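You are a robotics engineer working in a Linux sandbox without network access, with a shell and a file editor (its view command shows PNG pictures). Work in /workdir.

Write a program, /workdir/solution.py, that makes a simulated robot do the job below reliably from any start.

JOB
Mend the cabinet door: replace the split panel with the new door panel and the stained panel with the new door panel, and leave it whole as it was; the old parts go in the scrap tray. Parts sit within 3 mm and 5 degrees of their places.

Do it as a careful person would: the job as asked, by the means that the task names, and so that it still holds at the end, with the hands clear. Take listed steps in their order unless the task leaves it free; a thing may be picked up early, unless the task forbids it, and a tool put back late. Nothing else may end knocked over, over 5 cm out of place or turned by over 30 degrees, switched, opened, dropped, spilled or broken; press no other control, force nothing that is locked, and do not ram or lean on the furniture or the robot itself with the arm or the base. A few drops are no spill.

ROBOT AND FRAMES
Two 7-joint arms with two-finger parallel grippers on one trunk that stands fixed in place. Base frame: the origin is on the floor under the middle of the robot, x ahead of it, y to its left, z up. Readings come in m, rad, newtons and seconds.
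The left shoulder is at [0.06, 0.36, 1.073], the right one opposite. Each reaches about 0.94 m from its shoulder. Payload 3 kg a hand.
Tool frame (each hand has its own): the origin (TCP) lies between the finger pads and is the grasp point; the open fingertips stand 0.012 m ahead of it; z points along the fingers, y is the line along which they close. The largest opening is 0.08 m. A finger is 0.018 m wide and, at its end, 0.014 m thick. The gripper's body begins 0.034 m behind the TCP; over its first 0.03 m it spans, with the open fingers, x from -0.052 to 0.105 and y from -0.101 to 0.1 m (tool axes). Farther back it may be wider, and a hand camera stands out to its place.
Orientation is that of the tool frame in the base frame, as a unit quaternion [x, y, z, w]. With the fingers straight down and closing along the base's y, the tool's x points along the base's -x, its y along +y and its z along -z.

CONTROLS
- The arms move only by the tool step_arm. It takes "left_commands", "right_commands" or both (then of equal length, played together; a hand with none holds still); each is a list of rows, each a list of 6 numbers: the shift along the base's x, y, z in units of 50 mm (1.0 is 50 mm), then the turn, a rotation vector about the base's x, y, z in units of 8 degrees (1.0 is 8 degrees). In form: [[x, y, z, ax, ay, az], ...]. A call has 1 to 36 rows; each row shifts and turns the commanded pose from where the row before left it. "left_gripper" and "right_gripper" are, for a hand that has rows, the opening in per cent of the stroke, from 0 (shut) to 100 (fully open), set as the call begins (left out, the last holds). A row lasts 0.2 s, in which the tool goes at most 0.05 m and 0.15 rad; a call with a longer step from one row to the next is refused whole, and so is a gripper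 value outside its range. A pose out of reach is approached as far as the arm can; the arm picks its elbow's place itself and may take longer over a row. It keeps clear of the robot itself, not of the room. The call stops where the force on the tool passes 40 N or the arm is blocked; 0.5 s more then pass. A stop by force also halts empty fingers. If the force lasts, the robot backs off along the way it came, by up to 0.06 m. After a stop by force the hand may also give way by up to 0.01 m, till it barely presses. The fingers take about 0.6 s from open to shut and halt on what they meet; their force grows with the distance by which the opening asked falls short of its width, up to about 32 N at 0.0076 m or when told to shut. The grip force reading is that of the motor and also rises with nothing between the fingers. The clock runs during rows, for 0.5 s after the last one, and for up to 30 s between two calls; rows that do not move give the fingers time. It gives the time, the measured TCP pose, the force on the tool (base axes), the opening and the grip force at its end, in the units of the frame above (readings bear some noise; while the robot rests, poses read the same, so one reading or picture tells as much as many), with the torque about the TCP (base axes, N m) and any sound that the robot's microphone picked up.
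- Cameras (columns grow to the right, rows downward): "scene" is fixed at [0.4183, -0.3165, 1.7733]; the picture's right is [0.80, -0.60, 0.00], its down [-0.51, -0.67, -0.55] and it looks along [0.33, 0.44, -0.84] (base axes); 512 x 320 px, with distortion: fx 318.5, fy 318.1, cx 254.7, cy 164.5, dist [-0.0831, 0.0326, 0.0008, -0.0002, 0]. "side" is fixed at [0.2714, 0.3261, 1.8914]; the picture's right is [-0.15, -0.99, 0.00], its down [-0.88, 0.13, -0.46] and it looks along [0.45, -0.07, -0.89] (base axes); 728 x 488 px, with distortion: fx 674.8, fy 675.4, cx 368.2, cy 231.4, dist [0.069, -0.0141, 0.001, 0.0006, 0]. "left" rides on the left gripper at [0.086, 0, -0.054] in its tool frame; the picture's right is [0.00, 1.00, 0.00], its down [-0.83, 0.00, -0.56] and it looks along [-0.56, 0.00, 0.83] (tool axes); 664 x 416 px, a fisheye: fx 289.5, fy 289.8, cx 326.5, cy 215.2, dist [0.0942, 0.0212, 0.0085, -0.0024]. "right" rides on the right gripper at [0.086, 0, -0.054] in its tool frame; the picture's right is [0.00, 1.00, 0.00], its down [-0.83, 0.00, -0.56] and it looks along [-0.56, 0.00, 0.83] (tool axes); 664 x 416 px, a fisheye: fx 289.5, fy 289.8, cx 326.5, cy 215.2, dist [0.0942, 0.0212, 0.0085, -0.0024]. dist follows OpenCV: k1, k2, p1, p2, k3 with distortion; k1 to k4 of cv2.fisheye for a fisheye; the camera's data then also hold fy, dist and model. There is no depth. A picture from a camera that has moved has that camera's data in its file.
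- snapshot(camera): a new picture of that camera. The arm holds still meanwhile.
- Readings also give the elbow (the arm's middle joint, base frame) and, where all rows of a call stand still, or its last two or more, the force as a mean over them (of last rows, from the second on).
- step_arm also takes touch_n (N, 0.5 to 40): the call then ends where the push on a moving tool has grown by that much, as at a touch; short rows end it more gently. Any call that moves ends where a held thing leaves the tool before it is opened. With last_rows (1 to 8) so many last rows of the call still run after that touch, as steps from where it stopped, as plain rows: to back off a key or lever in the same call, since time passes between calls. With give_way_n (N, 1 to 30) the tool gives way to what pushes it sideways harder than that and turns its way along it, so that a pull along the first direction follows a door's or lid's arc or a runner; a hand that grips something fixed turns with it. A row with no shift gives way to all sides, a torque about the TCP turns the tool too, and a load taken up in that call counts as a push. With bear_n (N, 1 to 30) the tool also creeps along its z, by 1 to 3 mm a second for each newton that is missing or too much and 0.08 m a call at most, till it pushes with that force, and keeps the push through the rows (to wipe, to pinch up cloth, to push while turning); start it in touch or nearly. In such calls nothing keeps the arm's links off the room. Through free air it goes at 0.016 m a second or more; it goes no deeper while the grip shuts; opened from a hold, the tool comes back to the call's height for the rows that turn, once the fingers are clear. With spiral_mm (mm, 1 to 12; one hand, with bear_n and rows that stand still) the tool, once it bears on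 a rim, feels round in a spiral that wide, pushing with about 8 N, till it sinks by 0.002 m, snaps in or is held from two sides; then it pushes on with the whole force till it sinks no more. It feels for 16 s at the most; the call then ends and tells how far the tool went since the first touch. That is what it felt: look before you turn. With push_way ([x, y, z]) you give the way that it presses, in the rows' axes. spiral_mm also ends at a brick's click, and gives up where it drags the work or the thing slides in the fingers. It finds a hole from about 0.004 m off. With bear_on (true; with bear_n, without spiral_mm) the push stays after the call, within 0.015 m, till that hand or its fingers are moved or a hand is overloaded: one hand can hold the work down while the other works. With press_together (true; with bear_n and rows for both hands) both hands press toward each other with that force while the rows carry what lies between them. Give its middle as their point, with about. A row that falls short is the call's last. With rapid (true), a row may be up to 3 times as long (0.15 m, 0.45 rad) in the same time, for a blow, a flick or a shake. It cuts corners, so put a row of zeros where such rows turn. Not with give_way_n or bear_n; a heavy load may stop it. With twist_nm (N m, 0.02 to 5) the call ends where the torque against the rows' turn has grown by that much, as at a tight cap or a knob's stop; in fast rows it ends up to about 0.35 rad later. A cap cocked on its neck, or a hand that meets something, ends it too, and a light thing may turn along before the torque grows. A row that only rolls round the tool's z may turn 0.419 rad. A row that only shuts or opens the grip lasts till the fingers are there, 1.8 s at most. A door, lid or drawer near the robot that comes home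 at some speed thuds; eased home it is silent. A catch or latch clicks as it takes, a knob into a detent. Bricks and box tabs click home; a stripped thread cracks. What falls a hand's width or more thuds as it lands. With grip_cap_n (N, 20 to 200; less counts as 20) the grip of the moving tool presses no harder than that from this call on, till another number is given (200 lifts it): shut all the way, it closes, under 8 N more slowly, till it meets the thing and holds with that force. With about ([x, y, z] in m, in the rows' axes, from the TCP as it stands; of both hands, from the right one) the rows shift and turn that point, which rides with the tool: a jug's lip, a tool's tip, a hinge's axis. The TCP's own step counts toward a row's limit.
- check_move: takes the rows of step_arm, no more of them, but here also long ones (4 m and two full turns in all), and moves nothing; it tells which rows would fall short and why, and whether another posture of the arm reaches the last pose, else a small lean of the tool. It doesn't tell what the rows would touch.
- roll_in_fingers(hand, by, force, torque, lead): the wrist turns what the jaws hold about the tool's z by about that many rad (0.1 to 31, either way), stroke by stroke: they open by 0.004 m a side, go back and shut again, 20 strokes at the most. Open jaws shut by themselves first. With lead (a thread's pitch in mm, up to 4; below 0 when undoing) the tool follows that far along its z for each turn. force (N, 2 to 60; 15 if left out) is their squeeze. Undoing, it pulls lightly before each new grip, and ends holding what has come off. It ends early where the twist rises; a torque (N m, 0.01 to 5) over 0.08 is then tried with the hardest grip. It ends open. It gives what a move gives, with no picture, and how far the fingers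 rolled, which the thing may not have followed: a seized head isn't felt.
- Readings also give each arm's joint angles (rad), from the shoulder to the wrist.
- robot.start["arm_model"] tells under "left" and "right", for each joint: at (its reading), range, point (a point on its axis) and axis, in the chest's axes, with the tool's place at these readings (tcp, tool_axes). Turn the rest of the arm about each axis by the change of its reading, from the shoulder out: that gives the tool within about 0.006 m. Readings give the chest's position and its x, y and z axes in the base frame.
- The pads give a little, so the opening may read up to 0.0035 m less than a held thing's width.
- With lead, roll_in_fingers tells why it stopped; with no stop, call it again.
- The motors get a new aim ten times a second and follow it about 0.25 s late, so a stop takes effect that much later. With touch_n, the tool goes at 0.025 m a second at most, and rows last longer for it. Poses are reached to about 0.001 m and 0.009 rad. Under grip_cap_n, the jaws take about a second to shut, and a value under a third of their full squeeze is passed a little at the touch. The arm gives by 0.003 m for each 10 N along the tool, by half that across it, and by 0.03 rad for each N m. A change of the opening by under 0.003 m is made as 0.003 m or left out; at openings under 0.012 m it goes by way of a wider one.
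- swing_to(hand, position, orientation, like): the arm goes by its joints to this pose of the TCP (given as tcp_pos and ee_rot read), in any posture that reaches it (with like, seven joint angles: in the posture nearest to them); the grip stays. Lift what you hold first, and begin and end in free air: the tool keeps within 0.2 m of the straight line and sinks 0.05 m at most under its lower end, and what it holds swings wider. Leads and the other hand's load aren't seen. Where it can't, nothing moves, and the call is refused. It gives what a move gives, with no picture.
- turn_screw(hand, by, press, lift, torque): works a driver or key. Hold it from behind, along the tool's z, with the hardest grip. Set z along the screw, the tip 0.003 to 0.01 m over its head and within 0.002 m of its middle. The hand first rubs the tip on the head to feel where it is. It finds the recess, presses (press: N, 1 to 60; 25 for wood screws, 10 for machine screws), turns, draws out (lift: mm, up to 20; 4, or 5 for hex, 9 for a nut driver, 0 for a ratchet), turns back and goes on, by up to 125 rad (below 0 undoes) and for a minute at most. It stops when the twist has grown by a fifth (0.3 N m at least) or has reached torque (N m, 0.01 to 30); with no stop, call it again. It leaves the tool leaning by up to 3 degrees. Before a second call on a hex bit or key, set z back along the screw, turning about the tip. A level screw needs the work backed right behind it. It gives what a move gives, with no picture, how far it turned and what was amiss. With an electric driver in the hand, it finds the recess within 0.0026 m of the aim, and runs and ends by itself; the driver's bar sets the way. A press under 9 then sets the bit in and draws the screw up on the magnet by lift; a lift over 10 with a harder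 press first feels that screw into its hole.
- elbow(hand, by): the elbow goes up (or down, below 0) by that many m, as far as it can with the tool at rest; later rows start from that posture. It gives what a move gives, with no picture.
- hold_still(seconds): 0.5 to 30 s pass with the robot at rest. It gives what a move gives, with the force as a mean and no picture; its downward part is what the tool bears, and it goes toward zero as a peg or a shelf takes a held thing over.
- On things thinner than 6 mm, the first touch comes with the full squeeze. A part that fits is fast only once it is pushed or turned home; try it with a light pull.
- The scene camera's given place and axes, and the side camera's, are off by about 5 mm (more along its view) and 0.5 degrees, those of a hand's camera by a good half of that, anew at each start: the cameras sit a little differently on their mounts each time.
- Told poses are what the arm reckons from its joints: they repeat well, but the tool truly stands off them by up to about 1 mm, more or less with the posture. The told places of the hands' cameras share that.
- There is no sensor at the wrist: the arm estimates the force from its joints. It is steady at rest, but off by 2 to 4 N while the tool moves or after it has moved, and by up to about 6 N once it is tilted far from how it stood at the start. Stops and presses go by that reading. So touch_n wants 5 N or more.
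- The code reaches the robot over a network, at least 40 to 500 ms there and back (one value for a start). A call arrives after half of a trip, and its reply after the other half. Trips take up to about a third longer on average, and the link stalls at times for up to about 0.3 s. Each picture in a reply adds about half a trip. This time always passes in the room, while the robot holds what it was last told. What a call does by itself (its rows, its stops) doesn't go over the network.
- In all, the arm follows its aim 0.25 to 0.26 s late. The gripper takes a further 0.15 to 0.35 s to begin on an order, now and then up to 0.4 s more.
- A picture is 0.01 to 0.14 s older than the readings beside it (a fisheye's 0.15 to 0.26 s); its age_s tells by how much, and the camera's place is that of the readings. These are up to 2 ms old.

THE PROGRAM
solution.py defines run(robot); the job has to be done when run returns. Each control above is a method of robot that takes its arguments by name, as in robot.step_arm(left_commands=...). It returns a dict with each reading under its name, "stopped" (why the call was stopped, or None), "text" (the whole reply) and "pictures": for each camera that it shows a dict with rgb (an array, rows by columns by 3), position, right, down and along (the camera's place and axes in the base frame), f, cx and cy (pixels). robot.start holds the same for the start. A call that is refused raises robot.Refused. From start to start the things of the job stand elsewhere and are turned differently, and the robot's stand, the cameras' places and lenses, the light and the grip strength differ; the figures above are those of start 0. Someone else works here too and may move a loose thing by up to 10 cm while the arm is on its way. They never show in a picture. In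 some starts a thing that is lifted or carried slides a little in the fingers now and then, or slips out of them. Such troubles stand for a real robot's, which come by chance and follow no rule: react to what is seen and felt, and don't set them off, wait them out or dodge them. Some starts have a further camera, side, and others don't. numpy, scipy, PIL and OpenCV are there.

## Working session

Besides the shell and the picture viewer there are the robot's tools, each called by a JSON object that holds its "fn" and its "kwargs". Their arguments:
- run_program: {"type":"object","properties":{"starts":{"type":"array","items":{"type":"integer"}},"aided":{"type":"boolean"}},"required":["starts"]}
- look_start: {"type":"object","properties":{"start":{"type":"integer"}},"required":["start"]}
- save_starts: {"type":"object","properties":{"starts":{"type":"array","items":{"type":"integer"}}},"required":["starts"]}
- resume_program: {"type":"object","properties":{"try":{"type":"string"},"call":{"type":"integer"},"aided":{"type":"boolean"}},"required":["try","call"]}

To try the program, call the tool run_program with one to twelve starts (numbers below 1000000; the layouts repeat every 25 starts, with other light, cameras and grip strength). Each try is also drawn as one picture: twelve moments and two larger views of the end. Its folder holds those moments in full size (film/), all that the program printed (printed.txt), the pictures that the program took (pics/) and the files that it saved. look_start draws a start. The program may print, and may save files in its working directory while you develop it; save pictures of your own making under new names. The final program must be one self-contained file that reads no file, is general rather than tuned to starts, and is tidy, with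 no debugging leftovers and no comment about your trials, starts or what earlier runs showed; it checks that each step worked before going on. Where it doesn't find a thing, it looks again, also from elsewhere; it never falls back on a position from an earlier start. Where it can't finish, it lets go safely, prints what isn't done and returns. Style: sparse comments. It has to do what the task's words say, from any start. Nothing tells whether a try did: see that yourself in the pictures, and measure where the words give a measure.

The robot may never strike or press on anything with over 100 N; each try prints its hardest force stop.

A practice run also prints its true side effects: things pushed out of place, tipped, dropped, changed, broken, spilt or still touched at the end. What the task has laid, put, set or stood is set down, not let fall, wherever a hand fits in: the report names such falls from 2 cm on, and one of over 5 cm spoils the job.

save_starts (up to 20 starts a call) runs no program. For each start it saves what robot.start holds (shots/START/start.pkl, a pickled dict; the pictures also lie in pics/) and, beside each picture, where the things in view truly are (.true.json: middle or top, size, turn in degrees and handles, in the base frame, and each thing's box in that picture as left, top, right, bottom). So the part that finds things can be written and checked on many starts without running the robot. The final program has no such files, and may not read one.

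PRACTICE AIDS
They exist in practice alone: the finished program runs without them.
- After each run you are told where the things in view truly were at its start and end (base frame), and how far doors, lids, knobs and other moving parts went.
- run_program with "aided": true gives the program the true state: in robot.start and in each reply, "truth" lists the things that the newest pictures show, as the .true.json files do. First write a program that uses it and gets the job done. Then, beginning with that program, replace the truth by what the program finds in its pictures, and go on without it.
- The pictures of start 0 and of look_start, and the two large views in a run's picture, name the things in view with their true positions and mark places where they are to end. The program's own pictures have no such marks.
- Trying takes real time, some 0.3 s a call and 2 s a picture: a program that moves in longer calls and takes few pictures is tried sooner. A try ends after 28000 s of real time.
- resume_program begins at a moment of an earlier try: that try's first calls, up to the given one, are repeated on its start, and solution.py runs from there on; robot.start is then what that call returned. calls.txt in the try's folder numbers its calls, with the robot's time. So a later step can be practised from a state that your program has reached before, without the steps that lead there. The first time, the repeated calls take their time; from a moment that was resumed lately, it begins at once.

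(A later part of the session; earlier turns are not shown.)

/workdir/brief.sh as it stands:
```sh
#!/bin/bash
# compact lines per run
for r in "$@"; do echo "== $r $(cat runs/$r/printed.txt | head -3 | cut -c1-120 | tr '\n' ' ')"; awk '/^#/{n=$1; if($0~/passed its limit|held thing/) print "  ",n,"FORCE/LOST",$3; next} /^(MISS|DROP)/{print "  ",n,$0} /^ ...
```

```bash
cd /workdir && ./brief.sh $(ls runs | grep 065_) 2>&1 | head -100
```

```text
== 065_start79 
 pegs 0.2 0.1 F -2.4 T 0.5 F -3.9 T 0.7 | short -0.0 1.1 -0.3 0.7 -0.1 | min gauge 0.65 match 0.85 set 0.78 seated 0.76
== 065_start84 
 pegs 0.3 -0.0 F -3.9 T 0.5 F -5.3 T 0.4 | short -0.1 1.4 -0.5 1.2 0.4 | min gauge 0.61 match 0.79 set 0.56 seated 0.76
== 065_start85 
 pegs 0.3 0.0 F -1.1 T 0.3 F -4.0 T 0.8 | short 0.4 1.9 -0.1 1.2 0.1 | min gauge 0.67 match 0.78 set 0.79 seated 0.76
== 065_start86 
 pegs 0.2 0.1 F -4.5 T 0.5 F -4.3 T 0.4 | short 0.1 0.6 0.1 0.7 0.4 | min gauge 0.67 match 0.79 set 0.72 seated 0.76
== 065_start87 
 pegs 0.2 0.1 T 0.1 F 0.1 T 0.3 F 0.5 | short 0.6 2.1 0.4 1.6 0.3 | min gauge 0.75 match 0.82 set 0.84 seated 0.76
== 065_start88 
 #171 MISS fit_rail the part caught on its way in
 pegs 0.2 0.2 F -2.5 T 0.3 F -4.4 T 0.6 | short 0.2 0.4 1.1 1.0 8.7 1.0 | min gauge 0.71 match 0.8 set 0.79 seated 0.76
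== 065_start89 
 pegs 0.2 0.1 F -4.3 T 0.4 F -3.6 T 0.7 | short 0.7 2.0 -0.7 0.6 0.2 | min gauge 0.68 match 0.79 set 0.8 seated 0.76
== 065_start90 Stopped because a part is nowhere to be seen. Not done: put the first peg back. 
 #179 FORCE/LOST travel:638<go:822<bring:1168
 #180 MISS fit_peg a part slipped out of the fingers
 #181 locate brown 1 0.02 [685.6 446.4 910. 0. 0. -0.4]
 #183 locate brown 2 0.03 [698.2 448.1 909.4 0. 0. -0.2]
 #185 locate brown 3 0.11 [697.2 448.7 910. 0. 0. -0.7]
 #187 locate brown 4 0.18 [ 698.7 541.6 746.2 -0. -0. -167.3]
 #189 locate brown 5 0.08 [ 696.4 566.6 746.2 -0. -0. -138.8]
 #191 locate brown 6 0.15 [ 766.9 518. 746.2 -0. -0. -108.3]
 #193 locate brown 7 0.15 [ 766.9 518. 746.2 -0. -0. -108.3]
 #195 locate brown 8 0.15 [ 766.9 518. 746.2 -0. -0. -108.3]
 #197 locate brown 9 0.21 [ 769.5 532.4 746.2 -0. -0. -102.2]
 #197 MISS waits a part is nowhere to be seen
 #223 locate brown 1 0.05 [687.1 438.5 909.4 0. -0. 0.9]
 #225 locate brown 2 0 [ 650.9 469.3 1000.6 0.1 0.2 -0.3]
 #228 locate brown 3 0.33 [520.1 14.9 746.2 0. 0. 175.2]
 #230 locate brown 4 0.07 [696.3 443.5 910.1 0. -0.1 0.8]
 #232 locate brown 5 0.19 [ 703.5 505.4 746.2 -0. -0. -168.5]
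 #234 locate brown 6 0.23 [ 769.9 531.4 746.2 -0. -0. -100.9]
 #236 locate brown 7 0.18 [771.9 517.4 746.2 0. 0. -15.5]
 #238 locate brown 8 0.23 [ 769.9 531.4 746.2 -0. -0. -100.9]
 #240 locate brown 9 0.23 [ 769.9 531.4 746.2 -0. -0. -100.9]
 #240 MISS waits a part is nowhere to be seen
 pegs 0.3 0.1 F -1.4 T 0.6 | short 0.6 0.4 0.5 1.9 -0.0 | min gauge 0.7 match 0.81 set 0.82 seated 0.76
== 065_start91 
 pegs 0.1 0.1 F -6.5 T 0.4 F -1.1 T 0.8 | short 0.0 1.2 -0.0 1.9 0.4 | min gauge 0.75 match 0.82 set 0.73 seated 0.76
== 065_start92 
 pegs 0.2 0.1 F -4.3 T 0.1 F -3.7 T 0.4 | short 0.1 2.1 0.2 1.1 0.2 | min gauge 0.73 match 0.8 set 0.76 seated 0.76
```

```bash
cd /workdir && cat lg.sh brief.sh; ls runs | grep 065_; wc -l src/*.py
```

```text
#!/bin/bash
# lg.sh RUN [from [to]] : log without plain travels
awk -v a=${2:-0} -v b=${3:-99999} '/^#/{n=substr($1,2)+0} n>=a&&n<=b' runs/$1/log.txt | sed 's/ hardest press of base, trunk or arm so far: [0-9]* N//; s/stopped in row [0-9]* ([a-z]* hand): the force on the tool changed.*/TOUCH/; s/; the commanded.*//; s/:[0-9]*//g; s/<persist//' | awk '!/^#/ || !/travel<go|travel<inspect/ || /stopped|leant|heard/' | sed 's/  */ /g' | cut -c1-170
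#!/bin/bash
# compact lines per run
for r in "$@"; do echo "== $r $(cat runs/$r/printed.txt | head -3 | cut -c1-120 | tr '\n' ' ')"; awk '/^#/{n=$1; if($0~/passed its limit|held thing/) print "  ",n,"FORCE/LOST",$3; next} /^(MISS|DROP)/{print "  ",n,$0} /^snap/{s=s substr($2,1,1)} /^peg out/{s=s " " $4 " "} /^feed/{f=f " " $3} /^gauge/{if(!g||$2<g)g=$2} /^match (set|tray)/{if(!ms||$3<ms)ms=$3; next} /^match/{if(!m||$3<m)m=$3} /^seated/{if(!se||$2<se)se=$2} /^locate (brown|red|pale)/{print "  ",n,$0} END{print "   pegs",s,"| short",f,"| min gauge",g,"match",m,"set",ms,"seated",se}' runs/$r/log.txt | sed 's/  */ /g' | cut -c1-200; done
065_start79
065_start84
065_start85
065_start86
065_start87
065_start88
065_start89
065_start90
065_start91
065_start92
  244 src/a_geom.py
  305 src/b_vision.py
  146 src/c_arm.py
  320 src/d_scene.py
   30 src/dbg.py
  260 src/e2_fallen.py
  195 src/e_hand.py
  349 src/f_job.py
   15 src/t_survey.py
    3 src/z_cfg.py
   17 src/z_dev.py
   40 src/z_drop.py
 1924 total
```

```bash
cd /workdir && ./lg.sh 065_start90 165 181; sed -n '/^#17[6-9]/,+1p' runs/065_start90/log.txt | cut -c1-400
```

```text
#165 376s shove<fit_rail l [0.71, 0.2878, 0.9483] F [-2.7, 1.4, -0.6] g 0.021
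rail y -2.4
#166 381s shove<fit_rail l [0.7104, 0.2874, 0.9416] F [-2.4, 2.0, -0.1] g 0.021
#167 385s shove<fit_rail l [0.7099, 0.2872, 0.9055] F [-1.6, -0.2, -0.4] g 0.021
gauge 0.8 [ 0. 0. -0.2 0.2 0. 0. ]
feed short -0.0
#169 387s grip<let_go<settle l [0.7099, 0.2872, 0.9048] F [-2.3, 2.3, -0.1] g 0.043
#170 389s travel<let_go<settle l [0.7095, 0.287, 0.965] F [-0.7, -1.4, -0.2] g 0.043
seated 0.93 [ 0. -0. 0. 0.1 0. 0. ] 0.3
match brown 0.86 1.4 0.0
grip [-12.5 0. 6.1 0. 0. 90. ] 0.0148 0.037
#175 397s travel<grasp<pick l [0.6035, 0.5183, 0.7923] F [-3.3, 2.2, 0.5] g 0.0367
#176 400s grasp<pick<pick l [0.6044, 0.5179, 0.7523] F [-1.9, 0.8, 1.3] g 0.0367
#177 402s grip<grasp<pick l [0.6043, 0.5179, 0.7524] F [-1.9, 0.6, 1.3] g 0.0135
#178 404s shove<pick<pick l [0.6044, 0.5182, 0.7734] F [-0.7, 0.4, -1.0] g 0.0135
#179 406s travel<go<bring l [0.6385, 0.4694, 0.9771] F [-2.0, 0.1, 0.9] g 0.0 heard thud stopped in row 10 (left hand) the held thing left the tool
#180 407s back_off<go<bring l [0.6384, 0.4694, 1.0068] F [-1.5, 1.1, -1.9] g 0.0 heard thud, thud
MISS fit_peg a part slipped out of the fingers
locate brown 1 0.02 [685.6 446.4 910. 0. 0. -0.4]
#176 400s grasp:1141<pick:1156<pick:1498 l [0.6044, 0.5179, 0.7523] F [-1.9, 0.8, 1.3] g 0.0367
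#177 402s grip:672<grasp:1142<pick:1156 l [0.6043, 0.5179, 0.7524] F [-1.9, 0.6, 1.3] g 0.0135
#178 404s shove:1162<pick:1157<pick:1498 l [0.6044, 0.5182, 0.7734] F [-0.7, 0.4, -1.0] g 0.0135
#179 406s travel:638<go:822<bring:1168 l [0.6385, 0.4694, 0.9771] F [-2.0, 0.1, 0.9] g 0.0 heard: thud stopped in row 10 (left hand): the held thing left the tool; the commanded pose is now the measured one
```

```bash
cd /workdir && cat src/f_job.py
```

```text
# ---------------------------------------------------------------- the job

LEAN = 30
SWAY = (0.0012, 0, 0), (0, 0.0012, 0)


class Job(Retriever):
    def persist(self, step, *arguments):
        """Carry a step out, from wherever an earlier attempt left things."""
        for attempt in range(8):
            try:
                if not self.held:
                    self.work_with(self.cell.left)
                return step(*arguments, attempt)
            except Miss as miss:
                note('MISS', step.__name__, miss)
                last = miss
        raise Trouble(last)

    def aside(self, attempt):
        """A different small offset for each attempt at a narrow fit."""
        return 0.0012 * np.array([(0, 0), (0.5, -1), (-0.5, 1), (0, 0), (-1, -0.5), (1, 0.5), (0, -2), (0, 2)][attempt])

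    def find_damage(self, attempt):
        """The seats of the split and the stained panel."""
        view = self.look_at_front((0, 0.04, -0.04)[attempt % 3])
        marks = [marking(view, panel) for panel in self.panels]
        note('marks', np.round(marks, 3), 'door', mm(self.door), 'mounts', mm(self.arm.mount.pose), mm(self.eye.mount.pose))
        sound, split, stained = np.argsort(marks)
        if not marks[sound] < MARKED < marks[split]:
            raise Miss("the damaged panels cannot be told from the sound one")
        return split, stained

    # Opening the door

    def in_hole(self, peg):
        if peg is not self.held:
            self.find(peg)
            x, y, z = carry(inv(self.frame.pose @ PEG_SEATS[self.pegs.index(peg)]), peg.pose[:3, 3])
            peg.rest_on(self.frame if x > -0.02 and np.hypot(y, z) < 0.006 else None)
        return peg.base is self.frame

    def draw_peg(self, peg, attempt):
        if self.in_hole(peg):
            self.grasp(peg)
            if not self.shove(self.door @ PEG_SEATS[self.pegs.index(peg)] @ shift(-0.032), pace=0.003):
                self.let_go(self.frame)
                raise Miss("a peg does not come out")
        self.pick(peg)
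        self.set_down()

    def lift_rail(self, attempt):
        self.find(self.rail)
        if self.held or self.rail.pose[2, 3] > self.bench[2, 3] + 0.07:
            self.pick(self.rail)
            self.set_down()

    def line_up(self, seat, attempt):
        """Bring the held part over its seat and measure it there. Gives its pose when seated, if the hand fits there."""
        part = self.held

        def fitting():
            return self.facings(part, seat, inv(part.local), self.arm.gap)

        facing = (fitting() + [np.eye(4)])[0]
        self.bring(raised(self.door @ seat @ facing, self.clear_height(part, self.door @ seat, 0.028)))
        if not self.inspect(attempt):
            raise Miss("the held part cannot be made out")
        if not any(np.allclose(T, facing) for T in fitting()):
            self.set_down()
            raise Miss("the part had shifted in the fingers")
        return self.frame.pose @ seat @ facing

    def scrap_places(self, half):
        """Where the foot of a panel with these half sizes can go in the tray, the best place first."""
        tray = self.tray.pose @ turn("z", 180 * (self.tray.pose[0, 0] < 0))
        taken = np.array([carry(inv(tray), p.pose[:3, 3])[1] for p in self.panels if p.base is self.tray])
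        rows = sorted((0.047, 0, -0.047, 0.024, -0.024), key=lambda y: np.maximum(0, 0.09 - abs(y - taken)).sum())
        for yaw, y, x in product((0, -10, -20, 10, 20), rows, (0.066, 0.058, 0.035)):
            foot = shift(x, y, TRAY_FLOOR + 0.012 * any(abs(y - taken) < 0.042 + half[1])) @ turn("z", yaw)
            if (abs(carry(foot, lattice((0, -2 * half[2] - 0.01), (-half[1], half[1]), 0))) < (0.082, 0.095, 1)).all():
                yield tray @ foot

    def lay_down_path(self, foot, local, height, low):
        """Tool poses: with the panel leaning on its foot, then as the open lower finger lets it sink."""
        path = [foot @ shift(z=0.002) @ turn("y", -LEAN) @ shift(z=height / 2) @ inv(local)]
        start = inv(foot) @ path[0]
        ledge = carry(start, [0, 0.04 * np.sign(-start[0, 1]), PAD_Z[0]])
        radius, first = np.hypot(ledge[0], ledge[2]), np.arctan2(-ledge[0], ledge[2])
        for angle in np.linspace(first, np.arccos(low / radius), 4)[1:]:
            path.append(foot @ shift(-radius * np.sin(angle) - ledge[0], 0, radius * np.cos(angle) - ledge[2]) @ start)
        pivot = foot @ shift(-radius * np.sin(angle), 0, radius * np.cos(angle))
        overhang = max(height - radius, 0)
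        return path + [pivot @ shift(-0.013 - overhang, 0, 0.002) @ turn("y", 7) @ inv(pivot) @ path[-1]]

    def hanging_panel(self):
        """A box round the held panel that lies about in line with the fingers: its pose in the hand, and its half sizes."""
        twins = [self.held.local @ T for T in turns((0, 180), "x", (0, 90, 180, 270))]
        local = min(twins, key=lambda T: T[2, 2] - self.arm.side * T[0, 1])
        tip = np.degrees(np.arcsin(local[2, 1]))
        local = local @ turn("x", tip - np.clip(tip, -8, 8))
        return local, abs(inv(local) @ self.held.local)[:3, :3] @ PANEL_HALF

    def carry_low(self):
        """Carry the held panel along the door's front, just above the bench and behind the rail."""
        def lane(y, height):
            local, half = self.hanging_panel()
            return self.bench @ shift(-0.092, y, height) @ turn("y", -13) @ shift(z=half[2]) @ inv(local)

        panel, first = self.held, np.clip(carry(inv(self.bench), self.held.pose[:3, 3])[1], -0.11, 0.03)
        self.approach(self.rail, lambda: [lane(first, 0.065)])
        for height in 0.012, 0.026:
            path = [lane(y, height) for y in np.linspace(first, -0.11, 9)]
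            if all(self.suits(T, self.arm.gap, margin=0.004) and self.room_for(panel, T @ panel.local) > 0.004 for T in path):
                note('lane', height)
                if self.arm.move(path[0], pace=0.005, touch_n=8):
                    self.arm.travel(path[-1], pace=0.03)
                self.check_grip()
                break
        self.go(lane(-0.25, 0.066))

    def scrap_plan(self):
        """The tool's path that lays the held panel in the tray, and where the panel will then lie."""
        local, half = self.hanging_panel()
        for stretch, low, foot in product((0.7, 0.71), (0.029, 0.033, 0.04, 0.05), list(self.scrap_places(half))):
            path = self.lay_down_path(foot, local, 2 * half[2], low)
            if (all(self.arm.reaches(T, stretch) for T in path + [raised(path[0], 0.08)])
                    and all(self.room_at(T, 0.08, ignore=self.panels) > 0.002 for T in path)):
                note('locate scrap', low, mm(inv(self.tray.pose) @ foot), stretch)
                return path, foot @ shift(0.0145 - half[2], 0, PANEL_HALF[0]) @ turn("y", -90) @ inv(local) @ self.held.local
        raise Trouble("the scrap tray is out of reach")

    def in_tray(self, panel):
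        def inside():
            return panel is not self.held and (abs(carry(inv(self.tray.pose), panel.pose[:3, 3])) < (0.06, 0.08, 0.04)).all()

        if panel not in self.things:
            self.hunt(panel)
            if inside():
                self.hunt(panel)  # Once more, from close by.
        if inside():
            panel.rest_on(self.tray)
        return inside()

    def scrap(self, index, attempt):
        def hover():
            return [raised(self.scrap_plan()[0][0], 0.065)]

        panel, seat = self.panels[index], PANEL_SEATS[index]
        if panel.base is None and not attempt:
            self.lose(panel)
        if self.in_tray(panel):
            return
        self.pick(panel)
        if np.linalg.norm((panel.pose - self.door @ seat)[:2, 3]) < 0.02:
            self.inspect(attempt)
        if carry(inv(self.bench), panel.pose[:3, 3])[1] > -0.18:
            self.carry_low()
        self.approach(self.tray, hover)
        if self.arm is self.cell.left and (attempt or self.held_gap < 0.008) and self.inspect(attempt):
            self.go(*hover())
        arm, (path, lying) = self.arm, self.scrap_plan()
        if arm.move(raised(path[0], 0.012), pace=0.01, touch_n=8):
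            arm.move(path[0], pace=0.002, touch_n=6)
        self.check_grip()
        note('feed tray', round(1000 * (arm.pose[2, 3] - path[0][2, 3]), 1))
        if arm.pose[2, 3] > path[0][2, 3] + 0.03:
            arm.travel(raised(path[0], 0.08), pace=0.01)
            raise Miss("the panel does not come down in the tray")
        panel.rest_on(None)
        self.held = None
        for opening in 0.03, 0.055, 0.08:
            arm.move(opening=opening, wait=1)
        arm.move(*path[1:], pace=0.004, touch_n=10, wait=2)
        arm.travel(raised(arm.aim, 0.09), pace=0.02)
        view = self.look()
        score = best_fit(panel, [shift(x) @ lying for x in (0, 0.01, -0.015)], lambda: self.match(panel, [view], (8, 8, 3, 5, 5, 6)), 0.75)
        note('match tray', round(score, 2), mm(inv(lying) @ panel.pose))
        if score < 0.45:
            self.lose(panel)
        if not self.in_tray(panel):
            raise Miss("an old panel is not in the tray")

    # Closing it

    def settle(self, seat, goal, height, slack):
        """Let go of the held part if it is down in its seat; otherwise take it out again."""
        part = self.held
        short = part.pose[2, 3] - goal[2, 3]
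        note('feed short', round(short * 1000, 1))
        if short > slack:
            self.shove(raised(part.pose, height - short), pace=0.005)
            raise Miss("the part caught on its way in")
        if self.arm.gap > 0.03:  # The lower fingertip lets the rail down in front of the panels.
            self.arm.grip(self.arm.gap + 0.008)
            back = self.arm.aim @ shift(z=-0.014)
            self.arm.move(back, raised(back, -0.018), pace=0.003, touch_n=8)
        self.let_go(self.frame)
        part.local = seat

    def seated(self, part, seat, view):
        """Whether a view of the door's front shows a part down in its seat."""
        score = best_fit(part, [self.frame.pose @ raised(seat, height) for height in (0, 0.007, 0.016)],
                         lambda: share(fit([(view, part)], {part: (0, 0.5, 4, 2, 0, 0)}, self.things)))
        proud = part.points()[:, 2].max() - Thing(part.solids, seat, self.frame).points()[:, 2].max()
        note('seated', round(score, 2), mm(inv(seat) @ part.local), round(1000 * proud, 1))
        if score < 0.35:
            self.lose(part)
        return score >= 0.35 and proud < 0.0035

    def fit_panel(self, panel, index, attempt):
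        seat = PANEL_SEATS[index]
        self.pick(panel, seat)
        goal, side = self.line_up(seat, attempt), np.sign(seat[1, 3])
        # The panel's foot passes the stile's top, the muntins' tops and the end of the stile's slot.
        entries = [(0.149, 0.141, 0), (0.113, 0.106, 0.0003), (0.106, 0.098, -0.0008)] if side else [(0.113, 0.104, 0)]
        aim, path = shift(*self.aside(attempt)) @ goal, []
        for top, bottom, y in entries:
            path += [shift(0, side * y, top) @ aim] + wiggle(shift(0, side * y, top) @ aim, shift(0, side * y, bottom) @ aim, *SWAY)
        self.arm.travel(raised(path[0], 0.005) @ inv(panel.local), pace=0.01)
        self.shove(*path, raised(aim, -0.0015), pace=0.003, touch_n=9)
        self.settle(seat, goal, entries[0][0] + 0.005, 0.0045)
        if not self.seated(panel, seat, self.look_at_front(seat[1, 3])):
            raise Miss("a new panel is not down in its seat")
        panel.local = seat

    def fit_rail(self, attempt):
        rail = self.rail
        self.pick(rail, RAIL_SEAT)
        goal = self.line_up(RAIL_SEAT, attempt)
        aim = shift(self.aside(attempt)[0]) @ self.frame.pose @ RAIL_SEAT
        facing, short = inv(self.frame.pose @ RAIL_SEAT) @ goal, 0.028 * (self.arm.gap > 0.03)

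        def pose(y, height, tilt):
            return aim @ shift(0, y, height) @ turn("x", tilt) @ facing

        # One end goes in first and is drawn against its stile, which lines the other end up.
        self.arm.travel(pose(0.003, 0.059, 3) @ inv(rail.local), pace=0.01)
        if self.shove(*wiggle(pose(0.003, 0.055, 3), pose(0.003, 0.046, 3), *SWAY), pose(0.003, 0.042, 3), pace=0.002, touch_n=9):
            self.shove(pose(-0.0018, 0.042, 3), pace=0.0006, touch_n=6)
            y = carry(inv(aim), rail.pose[:3, 3])[1] - 0.0005
            note('rail y', round(y * 1000, 1))
            self.shove(*wiggle(pose(y, 0.042, 3), pose(y, 0.035, 0), SWAY[0], (0, 0, 0)), pose(y + 0.0005, short - 0.0015, 0),
                       pace=0.002, touch_n=12)
        self.gauge([self.look()])
        self.settle(RAIL_SEAT, raised(goal, short), 0.06 - short, 0.002)
        if not self.seated(rail, RAIL_SEAT, self.look_at_front()):
            raise Miss("the rail is not down in its seat")
        rail.local = RAIL_SEAT

    def start_peg(self, peg):
        """Take a peg from the bench and push it into its hole as far as the grip will."""
        arm, seat = self.arm, PEG_SEATS[self.pegs.index(peg)]
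        self.pick(peg)
        if apart(peg.local, inv(PEG_GRIP))[1] > 20:
            self.set_down()
            raise Miss("a peg had to be taken anew")
        self.bring(self.door @ seat @ shift(-0.036))
        self.gauge([self.look()])
        hole = self.frame.pose @ seat

        def depth():
            return carry(inv(hole), peg.pose[:3, 3])[0]

        def along(distance):
            return shift(*distance * hole[:3, 0]) @ peg.pose

        arm.travel(hole @ shift(-0.025) @ inv(peg.local), pace=0.006)
        self.shove(*wiggle(hole @ shift(-0.022), hole @ shift(-0.011), SWAY[1], (0, 0, 0.0012)), hole @ shift(-0.008), pace=0.002, touch_n=9)
        for _ in range(2):
            if depth() < -0.0105:
                arm.move(wait=2, bear_n=9, spiral_mm=3, push_way=hole[:3, 0].tolist())
        self.check_grip()
        note('peg depth', round(depth() * 1000, 1))
        if depth() < -0.0115:
            self.shove(along(-0.032 - depth()), pace=0.004)
            raise Miss("a peg does not enter its hole")
        self.shove(along(0.003 - depth()), pace=0.0015, touch_n=12)
        note('snap', arm.heard("snap"))
        self.shove(along(-0.0015), pace=0.003)
        self.let_go(self.frame)

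    def fit_peg(self, peg, attempt):
        arm, seat = self.arm, PEG_SEATS[self.pegs.index(peg)]
        if not self.in_hole(peg):
            self.start_peg(peg)
        above = raised(self.door @ seat @ PEG_GRIP, 0.055)
        self.go(above, 0.036)
        # The side of the shut fingers presses it home.
        home, back = self.frame.pose @ seat @ shift(-0.029, 0, 0.003), self.standing_out(peg, self.look()) + 0.008
        self.go(home @ shift(-back, 0, 0.03) @ DOWN, 0)
        if arm.move(home @ shift(-back) @ DOWN, pace=0.004, touch_n=8):
            arm.move(home @ shift(0.009) @ DOWN, pace=0.0015, touch_n=33 if attempt else 28)
            note('snap', arm.heard("snap"))
        arm.travel(home @ shift(-back, 0, 0.01) @ DOWN, pace=0.005)
        self.go(above, 0.036)
        if self.standing_out(peg, self.look()) > 0.0015:
            raise Miss("a peg does not go home")

    def check_door(self, attempt):
        view = self.look_at_front((0, 0.04, -0.04)[attempt % 3], 0.14)
        marks = [marking(view, Thing(PANEL, self.frame.pose @ seat)) for seat in PANEL_SEATS]
        note('marks', np.round(marks, 3))
        if max(marks) > MARKED:
            raise Miss("a panel in the door does not look sound")

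    def steps(self):
        """The job's steps, as (what it is, method, arguments)."""
        split, stained = self.persist(self.find_damage)
        first, second = sorted(self.spares, key=lambda p: p.pose[0, 3])
        return [("draw the first peg", self.draw_peg, self.pegs[0]),
                ("draw the second peg", self.draw_peg, self.pegs[1]),
                ("lift the rail off", self.lift_rail),
                ("scrap the split panel", self.scrap, split),
                ("fit the first new panel", self.fit_panel, first, split),
                ("scrap the stained panel", self.scrap, stained),
                ("fit the second new panel", self.fit_panel, second, stained),
                ("put the rail back", self.fit_rail),
                ("put the first peg back", self.fit_peg, self.pegs[0]),
                ("put the second peg back", self.fit_peg, self.pegs[1]),
                ("check the door", self.check_door)]

    def can_wait(self, step, *arguments):
        """Whether a step that is held up may be left till the others are done."""
        return not self.held and (step == self.fit_peg or step == self.scrap and not self.panels[arguments[0]].base)

    def mend(self):
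        steps, waiting = [("find the parts and mend the door",)], 0
        try:
            self.persist(self.survey)
            steps = self.steps()
            while steps:
                try:
                    self.persist(*steps[0][1:])
                    steps, waiting = steps[1:], 0
                except Trouble as trouble:
                    note('MISS waits', trouble)
                    steps, waiting = steps[1:] + steps[:1], waiting + 1
                    if waiting == len(steps) or not self.can_wait(*steps[-1][1:]):
                        raise
        except Trouble as trouble:
            self.stand_down()
            print(f"Stopped because {trouble}. Not done: {', '.join(step[0] for step in steps)}.")


def run(robot):
    Job(robot).mend()
```

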